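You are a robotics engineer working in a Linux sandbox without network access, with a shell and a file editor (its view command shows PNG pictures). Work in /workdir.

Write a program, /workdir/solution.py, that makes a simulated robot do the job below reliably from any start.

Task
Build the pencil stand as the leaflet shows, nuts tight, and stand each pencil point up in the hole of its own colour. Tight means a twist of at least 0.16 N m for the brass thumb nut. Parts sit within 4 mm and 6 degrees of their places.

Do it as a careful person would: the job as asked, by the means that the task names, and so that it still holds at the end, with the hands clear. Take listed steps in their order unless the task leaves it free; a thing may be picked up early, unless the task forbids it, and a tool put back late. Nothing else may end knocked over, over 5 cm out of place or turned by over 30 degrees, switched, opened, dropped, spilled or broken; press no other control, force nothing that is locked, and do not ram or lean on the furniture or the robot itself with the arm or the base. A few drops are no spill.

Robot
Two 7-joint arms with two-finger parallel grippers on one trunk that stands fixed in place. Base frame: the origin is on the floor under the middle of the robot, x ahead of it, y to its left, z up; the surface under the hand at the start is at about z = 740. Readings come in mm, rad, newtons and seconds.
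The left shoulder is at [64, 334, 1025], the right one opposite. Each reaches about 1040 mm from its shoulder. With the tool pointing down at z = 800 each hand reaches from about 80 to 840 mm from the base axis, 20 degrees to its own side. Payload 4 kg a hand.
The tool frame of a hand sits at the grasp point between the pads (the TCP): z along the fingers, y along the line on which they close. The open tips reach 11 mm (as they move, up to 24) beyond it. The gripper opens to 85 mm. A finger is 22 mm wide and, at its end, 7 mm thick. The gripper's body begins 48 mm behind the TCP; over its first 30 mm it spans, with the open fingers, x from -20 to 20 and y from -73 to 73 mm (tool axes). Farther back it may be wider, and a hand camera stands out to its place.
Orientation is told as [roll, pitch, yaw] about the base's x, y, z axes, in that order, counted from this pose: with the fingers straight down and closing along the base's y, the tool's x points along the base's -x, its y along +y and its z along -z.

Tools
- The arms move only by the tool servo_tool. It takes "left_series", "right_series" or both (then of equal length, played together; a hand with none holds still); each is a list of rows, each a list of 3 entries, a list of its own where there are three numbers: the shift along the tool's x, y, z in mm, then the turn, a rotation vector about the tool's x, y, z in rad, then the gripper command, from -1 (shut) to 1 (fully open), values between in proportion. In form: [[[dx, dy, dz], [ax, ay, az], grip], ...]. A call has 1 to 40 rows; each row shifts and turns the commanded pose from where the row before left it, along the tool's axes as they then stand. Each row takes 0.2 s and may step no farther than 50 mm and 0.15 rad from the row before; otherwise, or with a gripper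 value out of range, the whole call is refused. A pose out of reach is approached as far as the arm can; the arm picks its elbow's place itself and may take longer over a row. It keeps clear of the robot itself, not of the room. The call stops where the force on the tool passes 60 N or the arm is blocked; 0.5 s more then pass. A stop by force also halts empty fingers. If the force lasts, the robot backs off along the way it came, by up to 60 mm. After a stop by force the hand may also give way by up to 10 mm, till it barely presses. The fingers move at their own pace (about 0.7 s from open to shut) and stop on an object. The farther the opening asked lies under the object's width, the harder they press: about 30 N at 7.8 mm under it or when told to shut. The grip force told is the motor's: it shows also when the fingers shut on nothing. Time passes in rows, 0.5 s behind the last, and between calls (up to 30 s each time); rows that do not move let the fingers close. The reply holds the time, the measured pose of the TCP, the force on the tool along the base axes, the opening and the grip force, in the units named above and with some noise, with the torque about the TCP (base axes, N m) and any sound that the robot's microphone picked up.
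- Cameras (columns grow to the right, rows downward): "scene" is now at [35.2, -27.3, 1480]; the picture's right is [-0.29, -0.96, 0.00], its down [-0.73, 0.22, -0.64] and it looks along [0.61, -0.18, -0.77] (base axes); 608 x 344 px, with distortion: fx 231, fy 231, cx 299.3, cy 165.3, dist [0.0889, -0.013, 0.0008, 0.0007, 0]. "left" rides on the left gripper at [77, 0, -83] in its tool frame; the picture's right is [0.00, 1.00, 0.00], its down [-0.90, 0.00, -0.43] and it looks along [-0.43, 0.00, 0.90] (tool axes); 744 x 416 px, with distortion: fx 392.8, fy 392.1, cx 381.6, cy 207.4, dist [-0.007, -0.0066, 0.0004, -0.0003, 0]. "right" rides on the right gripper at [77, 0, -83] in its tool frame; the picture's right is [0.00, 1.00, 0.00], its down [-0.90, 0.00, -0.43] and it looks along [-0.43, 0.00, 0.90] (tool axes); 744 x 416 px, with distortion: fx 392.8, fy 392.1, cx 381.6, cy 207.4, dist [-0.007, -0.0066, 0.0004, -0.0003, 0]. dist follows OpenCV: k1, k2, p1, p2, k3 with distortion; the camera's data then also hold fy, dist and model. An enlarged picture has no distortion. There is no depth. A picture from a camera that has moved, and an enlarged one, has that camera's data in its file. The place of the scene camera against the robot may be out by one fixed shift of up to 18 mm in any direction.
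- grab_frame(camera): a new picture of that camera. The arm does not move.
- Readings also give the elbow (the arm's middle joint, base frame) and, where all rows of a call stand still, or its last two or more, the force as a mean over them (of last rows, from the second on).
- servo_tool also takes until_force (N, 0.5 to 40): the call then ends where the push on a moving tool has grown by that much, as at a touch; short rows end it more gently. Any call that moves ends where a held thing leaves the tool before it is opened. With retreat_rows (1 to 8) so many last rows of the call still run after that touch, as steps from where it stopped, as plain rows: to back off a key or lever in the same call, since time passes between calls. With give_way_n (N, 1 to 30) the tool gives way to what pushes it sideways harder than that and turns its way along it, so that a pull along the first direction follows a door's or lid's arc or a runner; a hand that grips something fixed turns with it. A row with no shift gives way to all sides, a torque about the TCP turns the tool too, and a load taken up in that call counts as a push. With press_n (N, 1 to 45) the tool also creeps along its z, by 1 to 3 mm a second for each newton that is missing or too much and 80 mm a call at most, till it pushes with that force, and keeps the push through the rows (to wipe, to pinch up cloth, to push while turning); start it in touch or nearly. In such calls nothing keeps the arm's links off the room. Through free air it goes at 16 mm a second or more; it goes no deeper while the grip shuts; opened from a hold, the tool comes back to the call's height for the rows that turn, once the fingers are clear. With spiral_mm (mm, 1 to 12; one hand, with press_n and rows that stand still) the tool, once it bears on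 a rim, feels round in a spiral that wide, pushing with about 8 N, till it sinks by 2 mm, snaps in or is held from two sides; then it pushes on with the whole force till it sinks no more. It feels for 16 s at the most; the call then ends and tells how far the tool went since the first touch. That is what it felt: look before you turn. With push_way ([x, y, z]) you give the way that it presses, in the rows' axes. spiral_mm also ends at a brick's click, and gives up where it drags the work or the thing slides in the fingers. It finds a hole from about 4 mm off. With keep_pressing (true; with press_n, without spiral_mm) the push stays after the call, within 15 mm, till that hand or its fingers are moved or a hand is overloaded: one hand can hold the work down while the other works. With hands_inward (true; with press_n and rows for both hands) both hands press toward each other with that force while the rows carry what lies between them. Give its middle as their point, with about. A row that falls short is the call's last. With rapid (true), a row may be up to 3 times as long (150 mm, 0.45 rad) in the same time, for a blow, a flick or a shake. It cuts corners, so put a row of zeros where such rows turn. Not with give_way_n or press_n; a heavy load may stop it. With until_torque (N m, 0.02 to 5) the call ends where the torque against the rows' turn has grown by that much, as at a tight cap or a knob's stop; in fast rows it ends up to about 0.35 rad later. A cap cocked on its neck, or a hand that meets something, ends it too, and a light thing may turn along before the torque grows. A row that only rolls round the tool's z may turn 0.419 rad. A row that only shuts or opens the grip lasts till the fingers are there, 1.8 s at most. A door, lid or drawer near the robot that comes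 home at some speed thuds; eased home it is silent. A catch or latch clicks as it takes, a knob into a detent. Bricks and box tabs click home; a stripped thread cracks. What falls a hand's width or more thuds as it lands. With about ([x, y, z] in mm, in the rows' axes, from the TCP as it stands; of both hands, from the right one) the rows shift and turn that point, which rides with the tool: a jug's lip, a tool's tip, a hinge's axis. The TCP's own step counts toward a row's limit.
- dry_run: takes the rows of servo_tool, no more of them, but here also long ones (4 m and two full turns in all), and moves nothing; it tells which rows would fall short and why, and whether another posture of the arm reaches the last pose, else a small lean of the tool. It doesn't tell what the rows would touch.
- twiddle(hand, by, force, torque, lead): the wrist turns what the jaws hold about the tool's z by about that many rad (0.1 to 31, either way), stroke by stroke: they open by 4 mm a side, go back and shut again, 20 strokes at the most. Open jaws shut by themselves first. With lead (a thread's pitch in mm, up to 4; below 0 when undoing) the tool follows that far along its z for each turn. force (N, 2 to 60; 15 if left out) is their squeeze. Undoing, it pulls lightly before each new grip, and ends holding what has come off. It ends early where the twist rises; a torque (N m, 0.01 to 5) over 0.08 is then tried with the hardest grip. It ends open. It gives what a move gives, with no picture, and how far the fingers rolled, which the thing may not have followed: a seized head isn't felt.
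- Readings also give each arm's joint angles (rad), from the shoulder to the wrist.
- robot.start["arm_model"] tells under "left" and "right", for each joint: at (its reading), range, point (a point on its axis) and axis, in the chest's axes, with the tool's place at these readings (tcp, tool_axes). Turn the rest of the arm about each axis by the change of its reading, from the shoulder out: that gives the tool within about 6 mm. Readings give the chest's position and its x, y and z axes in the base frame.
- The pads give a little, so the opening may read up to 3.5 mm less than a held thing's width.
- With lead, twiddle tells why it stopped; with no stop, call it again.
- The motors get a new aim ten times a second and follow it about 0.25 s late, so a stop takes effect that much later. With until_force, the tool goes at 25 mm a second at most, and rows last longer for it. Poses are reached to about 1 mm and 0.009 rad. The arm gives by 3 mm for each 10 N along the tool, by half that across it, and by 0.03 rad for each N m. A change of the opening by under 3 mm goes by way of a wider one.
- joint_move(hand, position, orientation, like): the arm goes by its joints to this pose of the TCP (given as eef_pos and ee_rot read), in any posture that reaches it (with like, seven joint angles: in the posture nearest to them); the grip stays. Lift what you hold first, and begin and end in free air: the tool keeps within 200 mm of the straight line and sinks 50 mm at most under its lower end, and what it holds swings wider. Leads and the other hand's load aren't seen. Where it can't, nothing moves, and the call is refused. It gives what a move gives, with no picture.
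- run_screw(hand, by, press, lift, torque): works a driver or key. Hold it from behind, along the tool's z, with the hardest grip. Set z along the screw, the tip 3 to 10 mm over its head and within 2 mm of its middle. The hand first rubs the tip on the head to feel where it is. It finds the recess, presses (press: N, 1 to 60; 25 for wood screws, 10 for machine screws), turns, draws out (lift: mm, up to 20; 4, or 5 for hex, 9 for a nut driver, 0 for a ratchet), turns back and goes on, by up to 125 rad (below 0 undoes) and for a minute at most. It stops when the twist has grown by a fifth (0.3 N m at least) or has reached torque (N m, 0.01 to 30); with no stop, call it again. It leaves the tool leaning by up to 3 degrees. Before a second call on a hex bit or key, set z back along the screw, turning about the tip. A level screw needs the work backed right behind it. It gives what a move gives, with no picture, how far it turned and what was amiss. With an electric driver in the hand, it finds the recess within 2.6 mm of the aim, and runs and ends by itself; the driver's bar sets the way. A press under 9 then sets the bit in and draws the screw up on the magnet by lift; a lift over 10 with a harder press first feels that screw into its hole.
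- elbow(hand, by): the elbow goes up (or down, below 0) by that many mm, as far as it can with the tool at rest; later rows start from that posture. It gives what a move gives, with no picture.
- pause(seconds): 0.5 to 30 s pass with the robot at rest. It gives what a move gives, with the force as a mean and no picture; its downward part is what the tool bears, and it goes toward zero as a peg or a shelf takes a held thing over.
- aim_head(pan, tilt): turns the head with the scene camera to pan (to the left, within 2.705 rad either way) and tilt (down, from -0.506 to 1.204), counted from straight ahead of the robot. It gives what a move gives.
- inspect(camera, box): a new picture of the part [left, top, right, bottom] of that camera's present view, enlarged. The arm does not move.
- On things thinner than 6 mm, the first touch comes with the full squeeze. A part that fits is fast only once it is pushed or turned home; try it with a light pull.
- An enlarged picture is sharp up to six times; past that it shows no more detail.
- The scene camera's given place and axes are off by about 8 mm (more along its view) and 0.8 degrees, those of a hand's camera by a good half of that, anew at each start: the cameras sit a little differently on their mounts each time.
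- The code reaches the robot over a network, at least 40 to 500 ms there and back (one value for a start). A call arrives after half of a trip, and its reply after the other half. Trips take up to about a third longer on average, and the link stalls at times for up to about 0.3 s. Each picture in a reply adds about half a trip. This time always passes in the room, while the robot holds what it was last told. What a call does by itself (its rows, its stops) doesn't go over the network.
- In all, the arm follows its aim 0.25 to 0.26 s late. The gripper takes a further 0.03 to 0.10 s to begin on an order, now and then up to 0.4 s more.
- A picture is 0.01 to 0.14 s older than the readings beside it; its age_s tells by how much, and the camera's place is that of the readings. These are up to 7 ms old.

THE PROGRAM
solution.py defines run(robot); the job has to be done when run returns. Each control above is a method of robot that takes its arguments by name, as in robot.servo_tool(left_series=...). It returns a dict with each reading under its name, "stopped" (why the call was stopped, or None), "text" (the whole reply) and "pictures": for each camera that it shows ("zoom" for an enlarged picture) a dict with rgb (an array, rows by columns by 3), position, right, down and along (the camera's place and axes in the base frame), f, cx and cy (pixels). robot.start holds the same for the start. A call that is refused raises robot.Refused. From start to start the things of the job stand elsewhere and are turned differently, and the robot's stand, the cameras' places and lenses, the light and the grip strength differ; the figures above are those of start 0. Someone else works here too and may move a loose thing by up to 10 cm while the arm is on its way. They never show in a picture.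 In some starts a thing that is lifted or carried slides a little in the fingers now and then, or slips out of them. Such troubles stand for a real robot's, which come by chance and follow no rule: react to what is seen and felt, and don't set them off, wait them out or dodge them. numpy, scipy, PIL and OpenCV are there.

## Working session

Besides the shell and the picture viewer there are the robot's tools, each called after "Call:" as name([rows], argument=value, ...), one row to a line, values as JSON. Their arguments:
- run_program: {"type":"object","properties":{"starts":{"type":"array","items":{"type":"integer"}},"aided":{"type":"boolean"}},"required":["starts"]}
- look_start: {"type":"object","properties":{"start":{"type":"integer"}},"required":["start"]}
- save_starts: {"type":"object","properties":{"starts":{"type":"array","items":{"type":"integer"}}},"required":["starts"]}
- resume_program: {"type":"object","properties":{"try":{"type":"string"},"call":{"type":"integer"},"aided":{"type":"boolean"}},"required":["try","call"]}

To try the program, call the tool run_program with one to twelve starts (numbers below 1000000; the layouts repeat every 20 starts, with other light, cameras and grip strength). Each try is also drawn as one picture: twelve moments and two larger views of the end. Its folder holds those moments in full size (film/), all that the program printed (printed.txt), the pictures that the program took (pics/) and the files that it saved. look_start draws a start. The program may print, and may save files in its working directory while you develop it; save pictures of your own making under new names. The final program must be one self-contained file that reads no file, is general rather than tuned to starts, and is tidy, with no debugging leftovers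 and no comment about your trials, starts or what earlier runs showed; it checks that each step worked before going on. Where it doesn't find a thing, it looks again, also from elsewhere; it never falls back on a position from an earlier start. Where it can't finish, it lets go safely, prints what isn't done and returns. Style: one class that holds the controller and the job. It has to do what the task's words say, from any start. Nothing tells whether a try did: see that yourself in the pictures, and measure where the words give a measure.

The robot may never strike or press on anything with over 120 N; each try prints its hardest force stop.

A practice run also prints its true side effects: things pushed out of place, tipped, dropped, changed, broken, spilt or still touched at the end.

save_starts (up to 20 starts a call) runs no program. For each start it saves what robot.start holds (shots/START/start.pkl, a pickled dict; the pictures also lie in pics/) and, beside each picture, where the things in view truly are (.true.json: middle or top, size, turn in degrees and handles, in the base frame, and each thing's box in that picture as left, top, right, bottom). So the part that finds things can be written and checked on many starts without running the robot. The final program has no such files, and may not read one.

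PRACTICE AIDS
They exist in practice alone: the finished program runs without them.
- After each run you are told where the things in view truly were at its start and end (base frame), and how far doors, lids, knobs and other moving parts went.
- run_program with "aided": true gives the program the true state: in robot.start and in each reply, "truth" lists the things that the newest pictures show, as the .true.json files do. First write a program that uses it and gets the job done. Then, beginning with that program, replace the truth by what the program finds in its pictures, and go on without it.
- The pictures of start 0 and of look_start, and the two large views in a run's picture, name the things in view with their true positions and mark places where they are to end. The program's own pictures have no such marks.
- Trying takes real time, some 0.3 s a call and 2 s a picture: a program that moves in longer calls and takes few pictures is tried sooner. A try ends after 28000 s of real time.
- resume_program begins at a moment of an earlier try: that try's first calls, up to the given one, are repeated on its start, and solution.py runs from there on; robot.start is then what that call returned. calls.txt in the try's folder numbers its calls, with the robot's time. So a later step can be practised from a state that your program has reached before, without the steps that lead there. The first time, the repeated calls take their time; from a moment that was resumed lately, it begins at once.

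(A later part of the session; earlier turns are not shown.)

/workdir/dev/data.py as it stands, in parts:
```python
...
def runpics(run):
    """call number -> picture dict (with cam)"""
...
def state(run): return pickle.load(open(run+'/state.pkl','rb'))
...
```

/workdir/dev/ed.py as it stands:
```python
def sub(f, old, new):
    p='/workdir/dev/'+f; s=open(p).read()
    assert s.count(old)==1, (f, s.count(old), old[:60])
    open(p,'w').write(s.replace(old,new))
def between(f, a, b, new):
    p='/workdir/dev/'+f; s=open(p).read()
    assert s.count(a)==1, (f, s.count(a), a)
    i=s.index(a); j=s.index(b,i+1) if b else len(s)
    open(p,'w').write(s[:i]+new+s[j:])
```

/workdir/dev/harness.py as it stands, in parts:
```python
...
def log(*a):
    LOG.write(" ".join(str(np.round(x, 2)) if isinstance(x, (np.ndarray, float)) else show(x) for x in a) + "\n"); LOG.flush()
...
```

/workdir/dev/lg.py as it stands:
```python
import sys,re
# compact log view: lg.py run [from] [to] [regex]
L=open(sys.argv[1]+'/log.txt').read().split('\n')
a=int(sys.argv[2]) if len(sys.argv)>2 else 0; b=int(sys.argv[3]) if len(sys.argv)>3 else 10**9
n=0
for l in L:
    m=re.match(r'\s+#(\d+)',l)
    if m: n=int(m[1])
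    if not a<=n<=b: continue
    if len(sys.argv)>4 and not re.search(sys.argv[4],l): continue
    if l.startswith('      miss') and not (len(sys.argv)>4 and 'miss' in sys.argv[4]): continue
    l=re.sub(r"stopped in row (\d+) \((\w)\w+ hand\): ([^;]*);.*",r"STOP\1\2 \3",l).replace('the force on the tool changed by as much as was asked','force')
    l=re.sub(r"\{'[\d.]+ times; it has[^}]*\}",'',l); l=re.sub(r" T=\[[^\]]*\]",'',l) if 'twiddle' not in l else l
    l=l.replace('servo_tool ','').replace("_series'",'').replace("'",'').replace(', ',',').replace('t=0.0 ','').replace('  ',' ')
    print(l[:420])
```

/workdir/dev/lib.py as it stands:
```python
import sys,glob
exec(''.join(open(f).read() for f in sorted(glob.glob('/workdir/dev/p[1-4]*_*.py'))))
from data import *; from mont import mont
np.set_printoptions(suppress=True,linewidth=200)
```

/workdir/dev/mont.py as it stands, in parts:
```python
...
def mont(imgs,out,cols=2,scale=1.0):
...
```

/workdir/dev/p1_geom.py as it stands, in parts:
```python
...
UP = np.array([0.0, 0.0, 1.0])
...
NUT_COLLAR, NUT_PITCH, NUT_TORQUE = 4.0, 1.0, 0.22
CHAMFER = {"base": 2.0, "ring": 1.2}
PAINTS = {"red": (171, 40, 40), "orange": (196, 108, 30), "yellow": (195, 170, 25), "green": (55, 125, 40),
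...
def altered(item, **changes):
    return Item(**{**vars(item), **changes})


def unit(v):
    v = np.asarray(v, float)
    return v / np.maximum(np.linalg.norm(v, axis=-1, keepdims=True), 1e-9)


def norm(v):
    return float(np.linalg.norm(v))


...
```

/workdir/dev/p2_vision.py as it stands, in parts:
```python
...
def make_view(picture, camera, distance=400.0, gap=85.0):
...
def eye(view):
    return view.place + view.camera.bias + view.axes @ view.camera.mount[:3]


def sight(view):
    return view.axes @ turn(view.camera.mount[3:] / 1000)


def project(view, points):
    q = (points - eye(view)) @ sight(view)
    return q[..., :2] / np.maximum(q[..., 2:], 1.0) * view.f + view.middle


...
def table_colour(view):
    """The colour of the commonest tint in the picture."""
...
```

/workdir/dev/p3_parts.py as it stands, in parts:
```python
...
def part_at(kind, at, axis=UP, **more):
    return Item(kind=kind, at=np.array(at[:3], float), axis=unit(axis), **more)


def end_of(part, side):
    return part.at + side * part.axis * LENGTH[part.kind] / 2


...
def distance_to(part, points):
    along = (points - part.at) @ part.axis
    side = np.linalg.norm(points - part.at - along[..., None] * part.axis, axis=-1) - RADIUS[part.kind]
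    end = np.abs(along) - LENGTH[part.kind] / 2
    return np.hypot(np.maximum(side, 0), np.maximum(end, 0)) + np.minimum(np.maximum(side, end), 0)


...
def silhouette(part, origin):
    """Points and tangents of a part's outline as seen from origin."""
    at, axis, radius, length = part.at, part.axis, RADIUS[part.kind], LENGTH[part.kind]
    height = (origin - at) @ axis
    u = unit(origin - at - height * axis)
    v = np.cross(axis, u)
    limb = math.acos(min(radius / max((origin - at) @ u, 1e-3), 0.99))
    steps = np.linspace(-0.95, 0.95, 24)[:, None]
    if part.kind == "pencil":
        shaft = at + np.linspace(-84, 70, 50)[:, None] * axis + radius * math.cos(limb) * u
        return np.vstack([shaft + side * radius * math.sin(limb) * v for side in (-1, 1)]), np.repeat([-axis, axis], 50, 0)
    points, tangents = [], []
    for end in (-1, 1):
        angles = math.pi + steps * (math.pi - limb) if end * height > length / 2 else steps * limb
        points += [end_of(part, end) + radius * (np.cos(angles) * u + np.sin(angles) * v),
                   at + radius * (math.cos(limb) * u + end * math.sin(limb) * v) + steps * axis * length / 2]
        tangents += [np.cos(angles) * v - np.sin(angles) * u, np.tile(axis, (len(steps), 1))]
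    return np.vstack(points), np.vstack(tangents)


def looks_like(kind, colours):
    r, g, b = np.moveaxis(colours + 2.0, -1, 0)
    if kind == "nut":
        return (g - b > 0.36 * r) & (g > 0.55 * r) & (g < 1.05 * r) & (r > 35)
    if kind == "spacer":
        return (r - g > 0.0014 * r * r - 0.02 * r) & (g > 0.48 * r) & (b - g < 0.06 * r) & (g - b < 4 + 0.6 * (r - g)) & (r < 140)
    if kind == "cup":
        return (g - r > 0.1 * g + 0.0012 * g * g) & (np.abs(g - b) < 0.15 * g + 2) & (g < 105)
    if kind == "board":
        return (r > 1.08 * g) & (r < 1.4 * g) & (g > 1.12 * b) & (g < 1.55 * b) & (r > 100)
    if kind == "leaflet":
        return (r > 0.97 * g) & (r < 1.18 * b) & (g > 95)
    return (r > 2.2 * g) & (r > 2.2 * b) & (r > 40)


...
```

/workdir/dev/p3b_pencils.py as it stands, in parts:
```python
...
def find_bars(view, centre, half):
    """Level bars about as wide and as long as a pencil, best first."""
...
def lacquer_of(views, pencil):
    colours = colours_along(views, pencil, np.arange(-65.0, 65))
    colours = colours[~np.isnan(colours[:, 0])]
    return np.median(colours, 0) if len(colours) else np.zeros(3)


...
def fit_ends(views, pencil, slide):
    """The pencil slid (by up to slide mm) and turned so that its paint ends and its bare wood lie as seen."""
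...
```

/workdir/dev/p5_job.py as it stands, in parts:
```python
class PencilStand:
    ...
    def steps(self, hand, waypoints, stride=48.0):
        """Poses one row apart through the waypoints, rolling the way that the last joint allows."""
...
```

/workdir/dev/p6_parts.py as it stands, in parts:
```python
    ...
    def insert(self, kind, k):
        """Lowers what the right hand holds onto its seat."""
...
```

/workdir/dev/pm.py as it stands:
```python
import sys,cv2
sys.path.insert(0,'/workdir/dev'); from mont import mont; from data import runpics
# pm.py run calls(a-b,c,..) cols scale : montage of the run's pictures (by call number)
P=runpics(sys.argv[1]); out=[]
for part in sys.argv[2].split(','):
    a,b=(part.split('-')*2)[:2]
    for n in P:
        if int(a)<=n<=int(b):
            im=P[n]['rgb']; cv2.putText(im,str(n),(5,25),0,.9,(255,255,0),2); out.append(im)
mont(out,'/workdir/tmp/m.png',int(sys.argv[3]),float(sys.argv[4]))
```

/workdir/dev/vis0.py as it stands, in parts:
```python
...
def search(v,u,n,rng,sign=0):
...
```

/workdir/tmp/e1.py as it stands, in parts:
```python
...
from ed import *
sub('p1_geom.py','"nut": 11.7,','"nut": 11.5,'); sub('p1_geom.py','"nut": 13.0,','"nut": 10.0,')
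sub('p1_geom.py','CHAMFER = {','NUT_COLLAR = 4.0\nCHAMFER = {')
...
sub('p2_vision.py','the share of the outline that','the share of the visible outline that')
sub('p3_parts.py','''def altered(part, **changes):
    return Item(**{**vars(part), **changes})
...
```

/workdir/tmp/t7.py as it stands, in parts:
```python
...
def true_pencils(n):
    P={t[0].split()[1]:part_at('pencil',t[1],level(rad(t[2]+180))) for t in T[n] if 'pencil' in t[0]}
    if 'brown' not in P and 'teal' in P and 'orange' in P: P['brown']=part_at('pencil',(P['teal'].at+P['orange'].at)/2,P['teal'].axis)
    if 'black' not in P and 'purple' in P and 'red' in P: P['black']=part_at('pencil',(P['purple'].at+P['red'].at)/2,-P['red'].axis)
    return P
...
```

View /workdir/runs/017_start0/film.png

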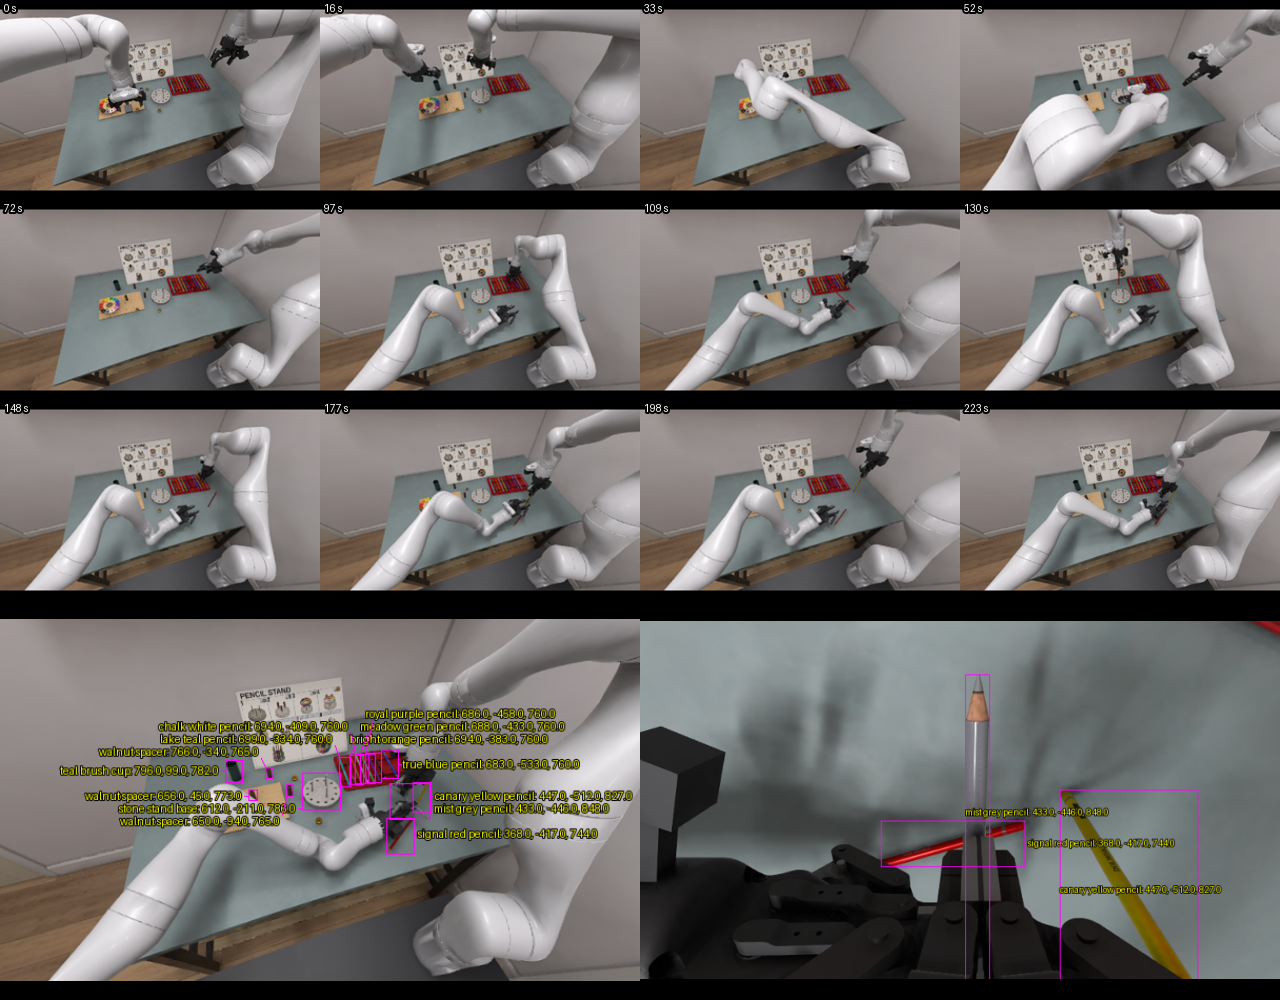

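```bash
cd /workdir; cat > tmp/t12.py <<'E'
import re,sys,numpy as np
np.set_printoptions(suppress=True,linewidth=200,precision=1)
L=open(sys.argv[1]+'/log.txt').read().split('\n'); acc=np.zeros(3); accr=np.zeros(3)
for i,l in enumerate(L):
    m=re.match(r"\s+#(\d+) t=\S+ servo_tool \{(.*?)\}",l)
    if not m or 'right_series' not in m[2] or not int(sys.argv[2])<=int(m[1])<=int(sys.argv[3]): continue
    n=int(re.search(r"right_series': (\d+)",m[2])[1]); k=i+1
    if 'left_series' in m[2] and m[2].index('left')<m[2].index('right'): k+=1
    v=np.array(re.findall(r'-?\d+\.\d*',L[k]),float)
    if len(v)<6: continue
    print(m[1],n,'F' if 'until' in m[2] else '', 'STOP' if 'stopped' in l else '',v[:3],'raw',v[:3]+acc,v[3:],v[3:]+accr)
    if 'stopped' in l: acc*=0; accr*=0
    elif np.linalg.norm(v[:3])>4: acc+=v[:3]; accr+=v[3:]
    else: acc+=v[:3]*(.8 if n>6 else .4); accr+=.3*v[3:]
E
python3 tmp/t12.py runs/017_start0 23 101; for s in 12 14 15; do python3 dev/lg.py runs/017_start$s 0 999 "SUNK|ABOVE|HELD|HANDED|SEEN|^!" | cut -c1-150; done; grep -h "EXAMINED\|RING" runs/016_start*/log.txt | cut -c1-140
```

```text
23 9   [ 1.3  0.9 -1.7] raw [ 1.3  0.9 -1.7] [-1.7  0.7  1.7] [-1.7  0.7  1.7]
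25 7   [-0.4 -1.1 -1.2] raw [ 0.7 -0.4 -2.6] [1.8 5.8 3.8] [1.3 6.  4.3]
29 9   [1.2 0.8 2. ] raw [ 1.9  0.6 -0.3] [-3.   0.3 -3.3] [-3.   2.2 -1.7]
31 1   [-1.4  0.8  1.3] raw [0.3 1.2 0.5] [-3.   0.3 -3.3] [-3.9  2.3 -2.7]
32 1   [-0.9 -0.6  0.4] raw [0.2 0.2 0.2] [-3.   0.3 -3.3] [-4.8  2.4 -3.7]
33 6 F  [-0.3 -1.9 -0.3] raw [ 0.4 -1.3 -0.4] [-1.1  0.1 -2.3] [-3.8  2.3 -3.7]
34 1   [-0.2 -0.9 -0.1] raw [ 0.4 -1.1 -0.3] [-1.8  0.2 -1.6] [-4.8  2.4 -3.7]
35 1   [-1.  -0.8  1.8] raw [-0.5 -1.4  1.5] [-0.1  2.  -1.1] [-3.6  4.3 -3.7]
36 9   [-2.8 -4.2 -0.7] raw [-2.7 -5.1 -0.3] [5.1 0.3 3.8] [1.5 3.2 0.9]
40 1   [ 0.   0.2 -0.8] raw [-2.7 -4.9 -1.1] [ 2.2 -0.4  0. ] [3.7 2.8 0.9]
41 4   [ 2.4  3.3 -0.1] raw [-0.3 -1.8 -0.7] [ 1.5 -0.3  0. ] [3.7 2.8 0.9]
43 2   [ 0.2 -0.1  0.6] raw [-0.1 -1.9 -0. ] [-3.5 -6.1  3.8] [ 0.2 -3.3  4.7]
44 11 F  [ 0.6  0.  -0.5] raw [ 0.4 -1.8 -0.9] [-3.  -2.4  2.6] [-0.3 -1.4  4.7]
45 1   [0.2 0.  0.2] raw [ 0.5 -1.8 -0.6] [-2.1 -1.6  1.9] [-0.3 -1.4  4.7]
50 3   [-1.2  0.3  0.5] raw [-0.8 -1.5 -0.2] [-1.5 -1.2  1.3] [-0.3 -1.4  4.7]
51 24   [ 2.6 -1.6 -2.6] raw [ 2.5 -3.3 -3.2] [-3.3 -2.  -4.7] [-2.5 -2.6 -0.9]
53 1   [-0.8  1.   0.3] raw [ 1.7 -2.3 -2.8] [-3.2  0.   3.3] [-5.8 -2.6  2.4]
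54 23 F STOP [-1.1  1.6 21.7] raw [ 1.1 -1.3 18.7] [ 5.8 -2.   3.3] [ 2.2 -4.6  3.4]
55 4   [1.4 1.3 1. ] raw [1.4 1.3 1. ] [0. 2. 0.] [0. 2. 0.]
56 11   [-6.1 -4.7  3.3] raw [-5.5 -4.2  3.7] [-3.7  6.2 -0.2] [-3.7  6.8 -0.2]
57 1   [1.4 0.5 0.7] raw [-4.1 -3.7  4.4] [-3.9 -1.  -2. ] [-7.6  5.8 -2.2]
58 2   [ 2.7  2.8 -1.4] raw [-2.3 -1.2  2.6] [-3.2 -2.9 -1.4] [-8.1  3.6 -2.2]
59 12   [3.1 7.6 1.8] raw [0.8 6.4 4.4] [ 5.6  6.5 -1.3] [-2.5 10.2 -3.5]
61 1   [-1.2 -0.9 -0.9] raw [-0.4  5.5  3.5] [ 3.6 -4.3 -1.3] [ 1.2  5.8 -4.8]
62 1   [-0.8 -2.7 -1.4] raw [-0.4  3.4  2.6] [ 3.6 -4.3 -1.3] [ 2.3  4.5 -5.2]
63 1   [-1.6 -1.3 -0.9] raw [-1.5  3.7  2.5] [ 3.6 -4.3 -1.3] [ 3.3  3.2 -5.6]
64 5 F  [-0.2 -0.4 -2.4] raw [-0.8  4.1  0.7] [ 2.5 -3.  -0.9] [ 3.3  3.2 -5.6]
65 1   [-0.  -0.3 -0.9] raw [-0.7  4.   1.2] [-7.   0.7 -1.7] [-5.4  6.  -6.6]
66 1   [ 0.3 -0.2 -0.3] raw [-0.4  4.   1.5] [-4.7  2.5 -1.2] [-5.3  8.  -6.6]
67 10   [ 0.2 -0.3 -0.7] raw [-0.3  3.8  0.9] [0.  0.  2.8] [-2.   6.3 -3. ]
71 1   [ 0.1 -1.   1.4] raw [-0.3  2.9  2.4] [ 0.5 -1.9  2. ] [-1.4  4.3 -3. ]
72 4   [-0.7 -2.   1.1] raw [-1.   1.5  2.7] [-2.  -4.1  2.4] [-3.8  1.6 -2. ]
74 1   [ 0.2 -2.2  3.1] raw [-0.4  0.4  5.1] [-1.4 -2.5  3.8] [-3.8  2.   0.1]
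75 11 F  [-2.  -1.3 -2.7] raw [-2.5  0.4  0.6] [ 0.9 -1.2  2.7] [-1.9  2.5  0.1]
76 1   [-0.5 -0.2 -0. ] raw [-2.6  0.5  1.1] [5.2 1.4 2.9] [2.7 4.8 1.1]
81 3   [ 0.8  0.9 -1.8] raw [-1.5  1.5 -0.7] [-0.9 -1.3  1. ] [-1.9  2.5  0.1]
82 15   [1.  3.  0.2] raw [-1.   3.9  0.6] [ 1.   2.3 -1.5] [-0.2  5.7 -2.1]
84 1   [-0.3 -1.1 -0.2] raw [-1.4  2.2  0.4] [ 1.   2.3 -1.5] [ 0.1  6.4 -2.5]
85 23 F STOP [-0.1 -1.3 12.3] raw [-1.3  1.6 12.8] [ 2.   0.6 -1.5] [ 1.3  5.3 -2.9]
86 4   [-1.3  1.  -2.2] raw [-1.3  1.  -2.2] [-1.   1.7  0. ] [-1.   1.7  0. ]
87 9   [3.7 0.1 2.3] raw [3.2 0.5 1.4] [-6.8 -1.8  3.8] [-7.1 -1.3  3.8]
88 1   [-1.  -1.  -0.1] raw [ 2.2 -0.5  1.3] [0. 0. 0.] [-7.1 -1.3  3.8]
89 3   [-2.3  0.7 -1.5] raw [ 0.5  0.8 -0.1] [-1.9 -0.5  0. ] [-9.  -1.8  3.8]
90 13   [ 1.8  1.3 -0. ] raw [3.6 1.7 0.8] [ 2.3  3.8 -1.3] [-5.3  2.4  2.5]
92 1   [-0.9 -0.6 -2.1] raw [ 2.4  0.8 -1.3] [ 2.2  1.8 -1.3] [-4.8  1.5  2.1]
93 1   [-2.3 -1.3 -1.2] raw [ 0.6 -0.1 -1.3] [ 0.2  2.  -1.3] [-6.1  2.2  1.7]
94 1   [-1.1 -0.2  0.9] raw [0.9 0.5 0.3] [ 0.2  2.  -1.3] [-6.   2.8  1.3]
95 6 F  [-1.6 -1.4  0.2] raw [-0.1 -0.8 -0. ] [ 2.1  1.2 -0.9] [-4.1  2.6  1.3]
96 1   [-1.  -0.7  0.7] raw [-0.  -0.7  0.6] [ 1.3 -1.1 -0.7] [-4.2  0.7  1.3]
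97 1   [-0.2 -0.7 -0.1] raw [ 0.3 -1.   0.1] [-0.9  1.4 -0.5] [-6.   2.8  1.3]
98 9   [-2.1 -1.6 -0.5] raw [-1.7 -2.1 -0.3] [-0.5  1.9 -3.2] [-5.9  3.8 -1.6]
SEEN <redpencil [ 593. -518.7 760.2] [ 1.   0.017 -0.  ] 0> 0.69 [-0.02 1.28 -0. ]
HELD <redpencil [-21.6  0.  20.7] [ 1.   0.  -0.003] 0>
HANDED <redpencil [25.  0.4 14.8] [1.  0.001 0.003] 0>
HANDED <redpencil [ 1.1 0.2 72.3] [ 0.006 0.001 -1.  ] 0>
ABOVE [-0.29 0.23 6.17]
SUNK [ 1.91 -0.35 -67.91]
SEEN <yellowpencil [ 599. -594.7 760.2] [-1.  -0.017 -0.  ] 0> 0.91 [-0.01 0.31 -0. ]
HELD <yellowpencil [21.7 0. 21.7] [-1.   0.002 0.001] 0>
HANDED <yellowpencil [24.9 -0.3 15.8] [1.  0.001 0.009] 0>
HANDED <yellowpencil [ 0.8 -0.2 70.9] [-0.006 0.012 -1.  ] 0>
ABOVE [0.42 0.56 5.8 ]
SUNK [ 0.18  0.35 -68.5 ]
SEEN <greypencil [ 594. -568.9 760.2] [1.  0.017 0.  ] 0> 0.91 [-0.02 1.06 0. ]
HELD <greypencil [-22.2  0.  22.2] [ 1. 0. -0.] 0>
HANDED <greypencil [24.2 -0. 16. ] [ 1.  -0.002 0.004] 0>
HANDED <greypencil [ 1.3 -0.4 72.9] [ 0.002 0.003 -1.  ] 0>
SEEN <whitepencil [ 594. -418.9 760.2] [1.  0.017 0.  ] 0> 0.93 [-0.02 1.05 0. ]
HELD <whitepencil [-21.4  0.  19.9] [ 1.  -0.004 -0.  ] 0>
! scan a hand was stopped on its way: right hand out of reach,approached as far as the arm can
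SEEN <redpencil [ 677. -529.4 760.6] [ 0.999 0.052 -0.  ] 0> 0.71 [-0.03 0.56 -0. ]
HELD <redpencil [-22.8  0.  22.5] [1.  0.005 0.  ] 0>
HANDED <redpencil [23.9 0.6 15.5] [1.  0.008 0.003] 0>
HANDED <redpencil [ 0.5 -0.3 72.7] [-0.002 -0.002 -1.  ] 0>
ABOVE [ 0.27 -0.63 5.46]
SUNK [ 0.27  0.78 -69.74]
SEEN <yellowpencil [ 685. -603.7 760.6] [-0.999 -0.052 -0.  ] 0> 0.88 [-0.02 0.3 -0. ]
HELD <yellowpencil [22.6 0. 21.4] [-1.  -0.001 0.004] 0>
HANDED <yellowpencil [23.3 -0.5 16. ] [1.  0.002 0.  ] 0>
HANDED <yellowpencil [ 0.2 0.4 71.8] [ 0.002 0.002 -1.  ] 0>
ABOVE [-0.41 0.52 5.97]
SUNK [ -0.81  1.02 -67.53]
SEEN <greypencil [ 680. -579.5 760.6] [ 0.999 0.052 -0.  ] 0> 0.97 [-0.03 0.54 0. ]
HELD <greypencil [-21.4  0.  21. ] [1.  0.002 0.002] 0>
HANDED <greypencil [24.4 0.8 15.5] [ 1.  -0.002 0.01 ] 0>
HANDED <greypencil [-0. -0.7 73. ] [ 0.   0.001 -1.  ] 0>
SEEN <whitepencil [ 675.1 -431.4 760.6] [ 0.999 0.052 -0.  ] 0> 0.99 [ 0.07 -1.42 0. ]
HELD <whitepencil [-21.9  0.  20.9] [ 1.  -0.006 -0.002] 0>
! scan a hand was stopped on its way: right hand out of reach,approached as far as the arm can
SEEN <redpencil [ 606.1 -531.2 760.9] [ 0.995 -0.105 -0.  ] 0> 0.75 [ 0.09 0.84 -0. ]
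HELD <redpencil [-21.4  0.  20.8] [ 1.  -0.002 -0.  ] 0>
HANDED <redpencil [24.2 1.1 14.7] [ 1.  -0.002 -0.007] 0>
HANDED <redpencil [-1.1 0.4 73.4] [ 0.007 -0.006 -1.  ] 0>
ABOVE [0.73 0.69 6.32]
SUNK [ 1.47  2.71 -59.48]
SEEN <yellowpencil [ 603.2 -605.9 760.9] [-0.995 0.105 -0.  ] 0> 0.88 [ 0.23 2.13 -0. ]
HELD <yellowpencil [21.1 0. 21. ] [-1.   0.002 0.003] 0>
HANDED <yellowpencil [26.1 -0.9 13.9] [1.  0.001 0.001] 0>
HANDED <yellowpencil [-0.1 0.5 70.6] [ 0.004 0.001 -1.  ] 0>
ABOVE [-0.03 -0.94 7.04]
SUNK [ 0.74  0.86 -69.05]
SEEN <greypencil [ 601.2 -580.4 760.9] [ 0.995 -0.104 0.  ] 0> 0.97 [0.16 1.56 0. ]
! pick the fingers did not close on the pencil
EXAMINED <spacer [649.8 -92.9 766.1] [-0. -0.  1.] 0> 0.94 741.06
EXAMINED <spacer [765.8 -32.8 766.6] [-0. -0.  1.] 0> 0.94 741.62
EXAMINED <spacer [655.7  45.2 774.2] [-0. -0.  1.] 0> 0.94 749.18
RING [0.92, 0.93] [629.19 168.36 768.36   1.31] 0.7
RING [0.93, 0.93] [623.06 166.01 768.72   1.38] 0.69
EXAMINED <nut [ 493.9 -163.8  748.8] [0. 0. 1.] 0> 0.84 742.32
EXAMINED <nut [ 720.1 -127.9  748.6] [ 0. -0.  1.] 0> 0.85 742.07
EXAMINED <nut [ 750.1 -188.6  748.8] [ 0. -0.  1.] 0> 0.79 742.29
EXAMINED <nut [540.6 -14.5 756.6] [-0.  0.  1.] 0> 0.76 750.08
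EXAMINED <cup [795.2  99.6 783.5] [-0. -0.  1.] 0> 0.81 740.98
EXAMINED <spacer [520.9 -91.6 767. ] [-0.  0.  1.] 0> 0.78 742.01
EXAMINED <spacer [441.7 -31.9 765.6] [0. 0. 1.] 0> 0.96 740.57
EXAMINED <spacer [442.3 115.7 765.5] [0. 0. 1.] 0> 0.95 740.53
RING [0.92, 0.93] [585.62 162.83 767.62   1.31] 0.73
EXAMINED <nut [ 688.2 -198.6  749.2] [-0. -0.  1.] 0> 0.74 742.68
EXAMINED <nut [620.8 -58.2 757.2] [0. 0. 1.] 0> 0.85 750.7
EXAMINED <nut [482.9 -20.9 750.7] [ 0.139 -0.082  0.987] 0.67> 0.74 742.36
EXAMINED <cup [ 696.1 -132.9  783.8] [-0.  0.  1.] 0> 0.85 741.33
```

```bash
cd /workdir; python3 dev/lg.py runs/017_start12 116 125 | cut -c1-420; python3 dev/lg.py runs/017_start15 90 95 | cut -c1-200; grep -B3 -A1 "slipped" runs/016_start0/log.txt | cut -c1-330;  grep -B3 -A1 "left the tool" runs/015_start0/log.txt | cut -c1-330; python3 dev/pm.py runs/017_start14 23-58 3 0.58
```

```text
 #116 t=211.1 {right: 1} right p=[614.4,-419.6,805.2] F=[0.0,-1.2,-0.9] w=7.5 ff=31.0 j=[-0.3,0.9,-0.2,1.4,0.2,0.9,0.0] 
HELD <whitepencil [-21.4  0.  19.9] [ 1.  -0.004 -0.  ] 0>
 #117 t=214.0 {right: 7} right p=[431.7,-436.3,868.5] F=[0.0,-0.4,-0.4] w=7.5 ff=30.4 j=[-0.6,0.5,-0.4,2.0,0.2,0.8,0.3] 
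> release [right] 
 #118 t=215.8 {right: 1} right p=[430.1,-435.9,868.3] F=[0.7,0.8,-0.8] w=15.5 ff=0.0 j=[-0.6,0.5,-0.4,2.0,0.2,0.8,0.3] 
 #119 t=217.1 {right: 3} right p=[430.3,-437.1,899.7] F=[0.5,-1.6,0.5] w=15.5 ff=0.2 j=[-0.6,0.4,-0.4,1.9,0.2,0.9,0.3] 
< release <whitepencil [ 411. -442.  848.6] [ 0.964 0.264 -0.004] 0>
 #120 t=218.7 {left: 5} left p=[358.1,-234.9,850.2] F=[0.4,-0.9,-0.5] w=30.5 ff=0.1 j=[0.7,1.3,-0.2,2.1,0.5,-1.6,0.2] 
> scan [[ 410. -437. 740.],420] 
 #121 t=221.3 {right: 9} right p=[344.2,-564.8,1026.1] F=[0.6,-0.3,0.1] w=84.9 ff=0.0 j=[-1.5,0.3,-0.5,1.7,-0.4,1.3,1.4] 
 #122 inspect {camera: right,box: [46,0,714,373]} 
 #123 t=225.3 {right: 9} right p=[418.1,-295.8,1027.5] F=[-0.1,0.7,0.0] w=84.9 ff=0.0 j=[-1.7,-0.8,-1.5,1.8,-0.3,1.2,-0.5] 
 #124 inspect {camera: right,box: [47,0,714,373]} 
< scan [view,view]
> scan [[ 592. -444. 756.],300] 
 #125 t=230.7 {right: 12} right p=[518.5,-506.1,983.5] F=[0.2,0.3,0.7] w=84.9 ff=0.0 j=[-3.1,-0.9,-1.6,1.8,-1.4,1.8,1.6] {right hand out of reach,approached as far as the arm can: row 11 (row 11: joint 1 at its end (1 is at the shoulder); short by 22.0 mm and 0.0 rad)}
! scan a hand was stopped on its way: right hand out of reach,approached as far as the arm can

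 #90 inspect {camera: right,box: [0,0,744,416]} 
SEEN <greypencil [ 601.2 -580.4 760.9] [ 0.995 -0.104 0.  ] 0> 0.97 [0.16 1.56 0. ]
 #91 t=185.2 {right: 1} right p=[623.2,-584.1,808.3] F=[-0.2,-0.4,-0.5] w=15.6 ff=0.0 j=[-0.4,1.0,0.1,1.1,-0.1,1.1,0.4] 
 #92 t=187.1 {right: 6,until_force: 6} right p=[623.3,-582.4,785.0] F=[0.9,1.0,-0.4] w=15.6 ff=0.0 j=[-0.4,1.0,0.1,1.1,-0.1,1.0,0.4] 
 #93 t=188.3 {right: 1} right p=[624.0,-583.2,787.4] F=[0.6,-0.6,3.1] w=0.0 ff=23.0 j=[-0.4,1.0,0.1,1.1,-0.1,1.0,0.4] 
 #94 t=190.2 {right: 1} right p=[623.4,-582.8,784.2] F=[-0.4,0.3,-0.1] w=14.6 ff=0.0 j=[-0.4,1.0,0.1,1.1,-0.1,1.0,0.4] 
 #95 t=191.2 {right: 2} right p=[623.3,-582.7,813.1] F=[0.2,-0.4,0.2] w=14.6 ff=0.1 j=[-0.4,0.9,0.1,1.1,-0.1,1.1,0.4] 
! pick the fingers did not close on the pencil

> insert [ring, 0] 
  #111 t=286.8 servo_tool {'right_series': 11} right p=[614.3, -18.4, 864.7] F=[2.0, -3.2, 1.0] T=[0.25, 0.16, 0.0] w=0.0 ff=17.7 j=[0.7, 1.0, 0.5, 1.0, -0.4, 1.3, -0.3] {'stopped': 'stopped in row 8 (right hand): the held thing left the tool; the commanded pose is now the measured one', 'stopped in row 8 (right hand)': 'the hel
      miss [-10.08 234.64  -0.16] [  -5.96   -1.04 -455.33]
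! insert the ring slipped out of the right hand
! fit the ring slipped out of the right hand
  #112 t=291.5 servo_tool {'left_series': 16, 'right_series': 16} left p=[504.8, 273.9, 1009.9] F=[0.0, -0.5, 0.2] T=[-0.02, 0.0, -0.02] w=85.1 ff=0.0 j=[-0.7, 0.5, -0.3, 1.8, -0.8, 1.2, 2.1] right p=[500.6, -413.0, 1009.1] F=[0.5, 0.5, 0.5] T=[-0.04, 0.01, 0.0] w=0.0 ff=17.8 j=[-1.2, 0.8, -1.0, 1.6, -0.3, 1.2, 1.8] 
  #128 t=297.2 servo_tool {'right_series': 1} right p=[492.4, -165.1, 796.5] F=[-0.6, 0.7, -0.4] T=[-0.05, -0.04, -0.03] w=23.7 ff=29.7 j=[0.6, 0.7, 0.4, 1.8, -0.4, 0.7, 0.3] 
HELD <nut [ 1.   0.  20.6] [ 0.    -0.003 -1.   ] 0.38>
> insert [nut, 0] 
  #129 t=299.6 servo_tool {'right_series': 7} right p=[601.4, -220.2, 871.6] F=[-1.4, -2.6, -0.5] T=[0.26, -0.05, 0.01] w=0.0 ff=23.9 j=[0.5, 0.8, 0.5, 1.4, -0.4, 1.1, 0.3] {'stopped': 'stopped in row 7 (right hand): the held thing left the tool; the commanded pose is now the measured one', 'heard': 'thud', 'stopped in row 7 (ri
! insert a hand was stopped on its way: stopped in row 7 (right hand): the held thing left the tool; the commanded pose is now the measured one
! fit a hand was stopped on its way: stopped in row 7 (right hand): the held thing left the tool; the commanded pose is now the measured one
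```

View /workdir/tmp/m.png

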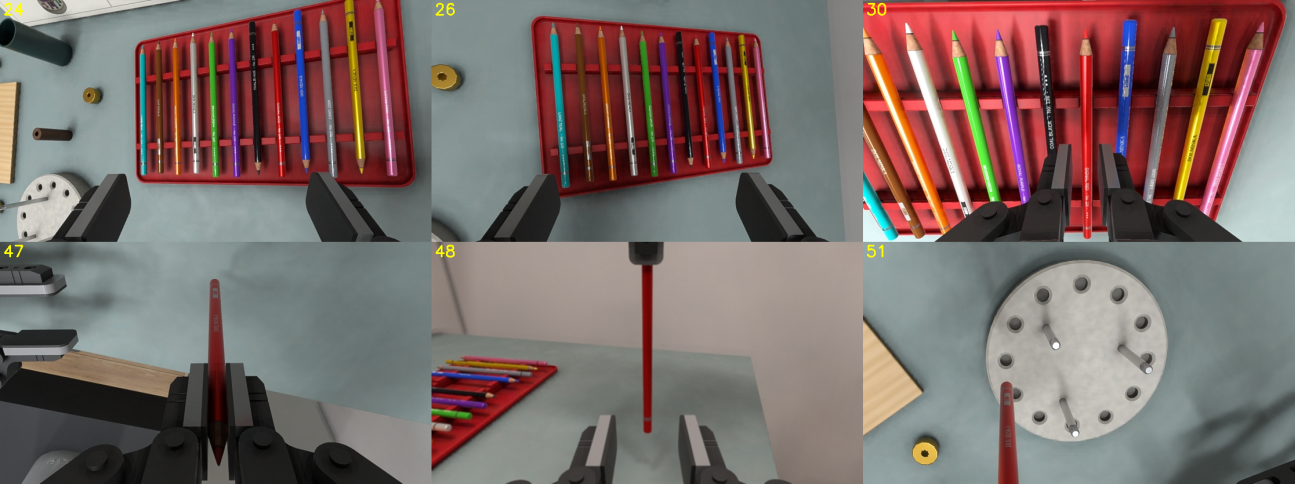

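```bash
cd /workdir; python3 - <<'E'
import sys; sys.path.insert(0,'dev')
from lib import *
out=[]
for s in (0,12,14,15):
    P=runpics('runs/017_start%d'%s); ks=sorted(P)
    for a,b in zip(ks,ks[1:]):
        if a>30 and b==a+1 and P[b]['cam']=='left':
            im=P[a]['rgb']; out.append(cv2.resize(im[:,312:432],None,fx=1.1,fy=1.6)); print(s,a,im.shape,end='; ')
mont(out,'tmp/m.png',10,1.0)
E
cp tmp/m.png tmp/m1.png; python3 dev/pm.py runs/017_start12 120-125 2 0.85
```

```text
0 48 (417, 744, 3); 0 79 (417, 744, 3); 12 47 (417, 744, 3); 12 76 (417, 744, 3); 12 106 (417, 744, 3); 14 47 (417, 744, 3); 14 78 (417, 744, 3); 14 108 (417, 744, 3); 15 47 (417, 744, 3); 15 76 (417, 744, 3); 
```

View /workdir/tmp/m1.png

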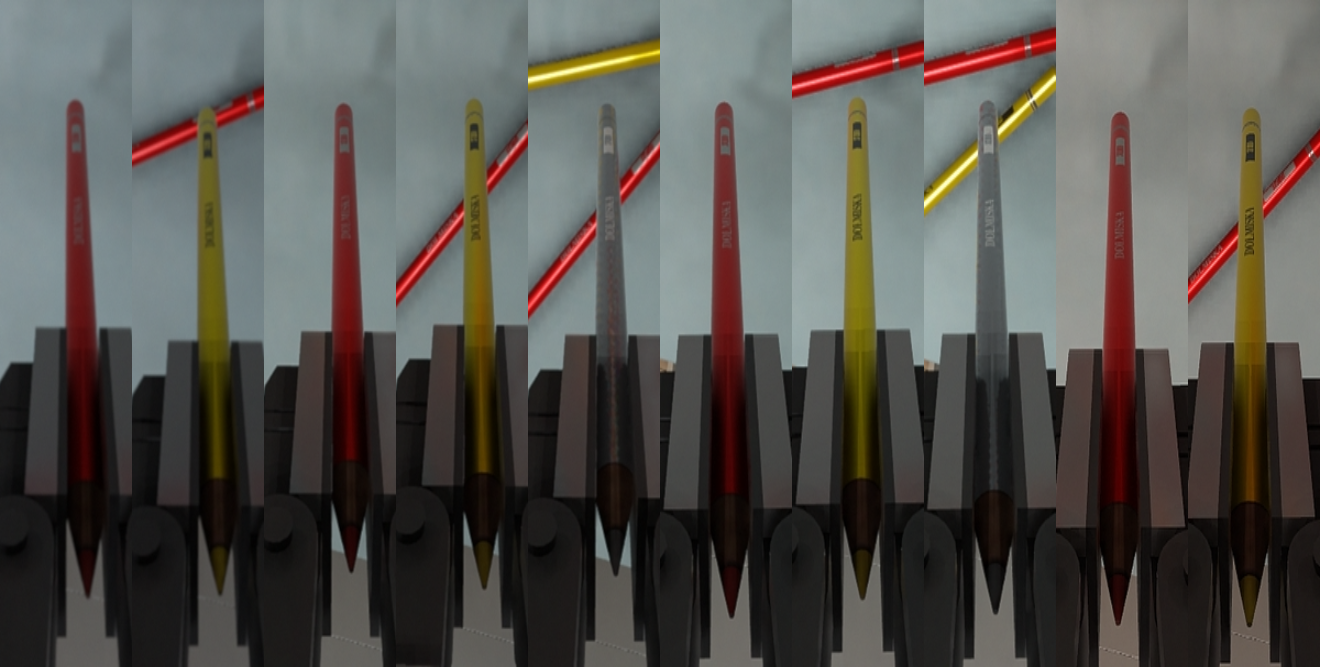

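View /workdir/tmp/m.png

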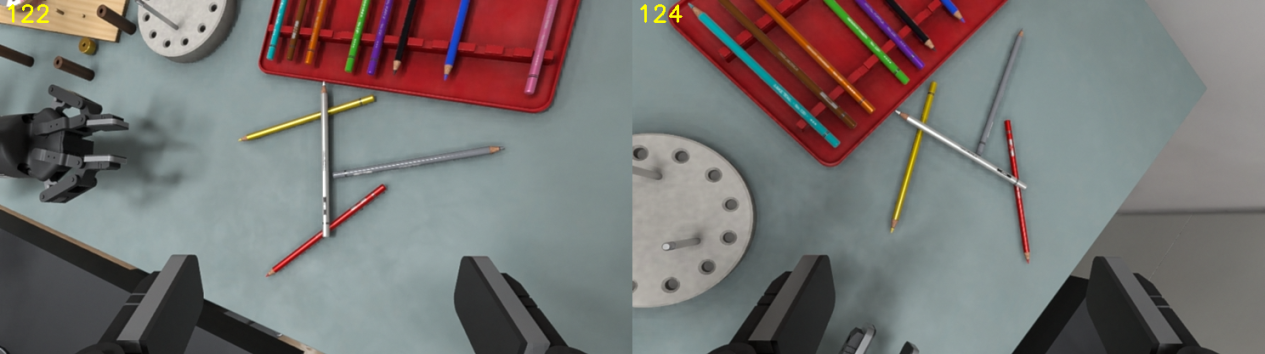

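```bash
cd /workdir; python3 - <<'E'
import sys; sys.path.insert(0,'dev')
from ed import *
sub('p3_parts.py','''    if part.kind == "pencil":
        shaft = at + np.linspace(-84, 70, 50)[:, None] * axis + radius * math.cos(limb) * u
        return np.vstack([shaft + side * radius * math.sin(limb) * v for side in (-1, 1)]), np.repeat([-axis, axis], 50, 0)
    points, tangents = [], []
    for end in (-1, 1):
        angles = math.pi + steps * (math.pi - limb) if end * height > length / 2 else steps * limb
        points += [end_of(part, end) + radius * (np.cos(angles) * u + np.sin(angles) * v),
                   at + radius * (math.cos(limb) * u + end * math.sin(limb) * v) + steps * axis * length / 2]
        tangents += [np.cos(angles) * v - np.sin(angles) * u, np.tile(axis, (len(steps), 1))]
    return np.vstack(points), np.vstack(tangents)
''','''    points, tangents = [], []
    for end in (-1, 1):
        angles = math.pi + steps * (math.pi - limb) if end * height > length / 2 else steps * limb
        rim = radius * (math.cos(limb) * u + end * math.sin(limb) * v)
        points += [end_of(part, end) + radius * (np.cos(angles) * u + np.sin(angles) * v), at + rim + steps * axis * length / 2]
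        tangents += [np.cos(angles) * v - np.sin(angles) * u, np.tile(end * axis, (len(steps), 1))]
    return np.vstack(points), np.vstack(tangents)
''')
E
cat > tmp/t13.py <<'E'
import sys,time; sys.path.insert(0,'dev'); sys.path.insert(0,'tmp')
from lib import *
from t7 import true_pencils
def views_of(run,calls,distance=300,gap=85):
    P=runpics(run); C=state(run)['cameras']
    return [make_view(P[c],C[P[c]['cam']],distance,gap) for c in calls]
def scans(run):
    L=open(run+'/log.txt').read().split('> scan')[1:]
    return [[int(x) for x in re.findall(r'#(\d+) t=\S+ inspect',l.split('< scan')[0])] for l in L if '< scan' in l]
if __name__=='__main__':
  for n in (14,):
    run='runs/017_start%d'%n; V=views_of(run,scans(run)[0]); P=true_pencils(n); c=np.mean([p.at for p in P.values()],0)
    for v in V:
        t=time.time(); B=find_bars(v,c,(130,190)); print(time.time()-t, table_colour(v)*v.camera.gain)
        for b in B:
            k=min(P,key=lambda k:distance_to(P[k],b.at)); d=b.at-P[k].at
            print(k,round(b.score,2),round(d@P[k].axis),round(d@np.cross(UP,P[k].axis),1),round(abs(b.axis@P[k].axis),3),lacquer_of([v],b).round(),round(fit_ends([v],altered(b,lacquer=lacquer_of([v],b)),35)[1],2))
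E
python3 tmp/t13.py
```

```text
0.4103670120239258 [124.12152 136.66862 138.86972]
teal 0.92 0 1.1 1.0 [  6. 125. 131.] 0.64
white 0.92 -5 2.8 1.0 [136. 127. 124.] 0.91
teal 0.92 -2 10.1 1.0 [82. 14. 16.] 0.41
blue 0.91 -7 -0.6 1.0 [ 21.  56. 156.] 0.8
pink 0.91 -8 0.6 1.0 [149.  73. 103.] 0.91
orange 0.89 -8 1.7 1.0 [152.  78.  26.] 0.64
green 0.89 -1 2.2 1.0 [ 55. 132.  36.] 0.81
yellow 0.88 3 -0.1 1.0 [140. 111.   7.] 0.63
grey 0.86 9 -0.1 1.0 [102. 101. 106.] 0.63
purple 0.85 -2 1.7 1.0 [ 90.  33. 118.] 0.96
white 0.8 -4 -10.7 1.0 [57. 17. 18.] 0.31
purple 0.79 -47 4.7 0.0 [144.  53.  57.] 0.53
black 0.78 -16 1.7 1.0 [21. 10. 12.] 0.55
red 0.77 7 -5.2 1.0 [59. 14. 15.] 0.28
black 0.76 -7 -10.3 1.0 [119.  43.  45.] 0.3
orange 0.75 -2 -10.3 1.0 [58. 17. 18.] 0.27
brown 0.74 -17 3.7 1.0 [104.  53.  38.] 0.51
white 0.71 40 2.8 0.0 [140.  31.  34.] 0.41
teal 0.69 0 -12.4 1.0 [66. 20. 22.] 0.27
white 0.68 -94 8.8 0.0 [104.  18.  21.] 0.37
green 0.65 -4 -9.8 1.0 [55. 16. 17.] 0.29
pink 0.64 -14 -11.4 1.0 [97. 22. 25.] 0.24
blue 0.52 -12 -9.6 0.988 [89. 46. 49.] 0.24
blue 0.47 11 -12.1 0.951 [81. 32. 37.] 0.26
0.36118078231811523 [102.2887   113.046974 114.268776]
teal 0.92 3 -0.4 1.0 [  2. 129. 136.] 0.69
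white 0.92 -7 -0.2 1.0 [115. 107. 105.] 0.91
blue 0.91 -2 0.9 1.0 [ 20.  51. 140.] 0.79
yellow 0.9 8 2.9 1.0 [134. 102.  22.] 0.56
grey 0.9 -1 -1.6 1.0 [96. 90. 95.] 0.75
pink 0.89 -8 -2.4 1.0 [137.  76.  98.] 0.83
green 0.88 -2 -0.8 1.0 [ 41. 106.  27.] 0.86
orange 0.87 -11 0.2 1.0 [127.  58.  10.] 0.88
purple 0.87 -5 -1.3 1.0 [ 74.  30. 101.] 0.92
black 0.79 -16 -1.3 1.0 [15.  8. 13.] 0.5
grey 0.75 6 10.4 1.0 [52.  8.  8.] 0.26
red 0.72 -17 -2.2 1.0 [120.  24.  26.] 0.52
yellow 0.72 3 -9.1 1.0 [47.  9.  7.] 0.31
blue 0.72 52 -9.6 0.0 [118.  23.  26.] 0.49
brown 0.72 -10 -0.8 1.0 [77. 42. 16.] 0.86
blue 0.69 -38 -0.6 0.0 [119.  21.  25.] 0.44
pink 0.69 0 11.1 1.0 [55.  9. 10.] 0.25
black 0.61 -1 10.7 1.0 [88. 19. 21.] 0.27
brown 0.56 10 11.2 1.0 [97. 30. 33.] 0.25
white 0.55 -50 -3.5 0.052 [89. 24. 25.] 0.52
teal 0.5 12 13.1 1.0 [112.  30.  33.] 0.28
green 0.48 -88 -9.9 0.052 [73. 12. 13.] 0.25
purple 0.46 7 12.2 1.0 [78. 20. 22.] 0.18
black 0.45 -27 -11.0 0.978 [75. 20. 22.] 0.11
```

```bash
cd /workdir; python3 - <<'E'
import sys; sys.path.insert(0,'dev')
from ed import *
between('p3_parts.py','''    points, tangents = [], []
    for end in (-1, 1):''','def looks_like','''    cone = PENCIL_CONE * (part.kind == "pencil")
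    points, tangents = [], []
    for side in (-1, 1):
        rim = radius * (math.cos(limb) * u + side * math.sin(limb) * v)
        points.append(at + rim + (steps * (length - cone) - cone) / 2 * axis)
        tangents.append(np.tile(side * axis, (len(steps), 1)))
        facing = side * height > length / 2
        angles = math.pi + steps * (math.pi - limb) if facing else steps * limb
        if side < 0 or not cone:
            points.append(end_of(part, side) + radius * (np.cos(angles) * u + np.sin(angles) * v))
            tangents.append((np.sin(angles) * u - np.cos(angles) * v) * (-side if facing else side) * -1)
    for side in (-1, 1) if cone else ():
        flank = cone * axis - side * radius * v
        points.append(end_of(part, 1) - (0.55 + 0.4 * steps[::3]) * flank)
        tangents.append(np.tile(side * unit(flank), (len(points[-1]), 1)))
    return np.vstack(points), np.vstack(tangents)


''')
sub('p1_geom.py','CHAMFER = {','PENCIL_CONE, POCKET_DEPTH = 13.0, 10.0\nCHAMFER = {')
E
cat > tmp/t14.py <<'E'
import sys; sys.path.insert(0,'tmp')
from t13 import *
V=views_of('runs/017_start14',[24,47])
for v in V:
  for ax in ([1,0,0],[-1,0,0],[0,0,1],[0,0,-1]):
    p=part_at('pencil',eye(v)+250*sight(v)[:,2],ax); pts,tg=silhouette(p,eye(v)); px=project(v,pts); al=unit(project(v,pts+.1*tg)-px); o=np.c_[-al[:,1],al[:,0]]
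    s=np.sign(((px-project(v,p.at))*o).sum(1)); print(ax,[s[a:b].mean() for a,b in((0,24),(24,48),(48,72),(72,80),(80,88))])
E
python3 tmp/t14.py
```

```text
[1, 0, 0] [np.float64(1.0), np.float64(-1.0), np.float64(1.0), np.float64(1.0), np.float64(1.0)]
[-1, 0, 0] [np.float64(1.0), np.float64(-1.0), np.float64(1.0), np.float64(1.0), np.float64(1.0)]
[0, 0, 1] [np.float64(1.0), np.float64(-1.0), np.float64(1.0), np.float64(1.0), np.float64(1.0)]
[0, 0, -1] [np.float64(1.0), np.float64(-1.0), np.float64(1.0), np.float64(1.0), np.float64(1.0)]
[1, 0, 0] [np.float64(1.0), np.float64(-1.0), np.float64(1.0), np.float64(1.0), np.float64(1.0)]
[-1, 0, 0] [np.float64(1.0), np.float64(-1.0), np.float64(1.0), np.float64(1.0), np.float64(1.0)]
[0, 0, 1] [np.float64(1.0), np.float64(-1.0), np.float64(1.0), np.float64(1.0), np.float64(1.0)]
[0, 0, -1] [np.float64(1.0), np.float64(-1.0), np.float64(1.0), np.float64(1.0), np.float64(1.0)]
```

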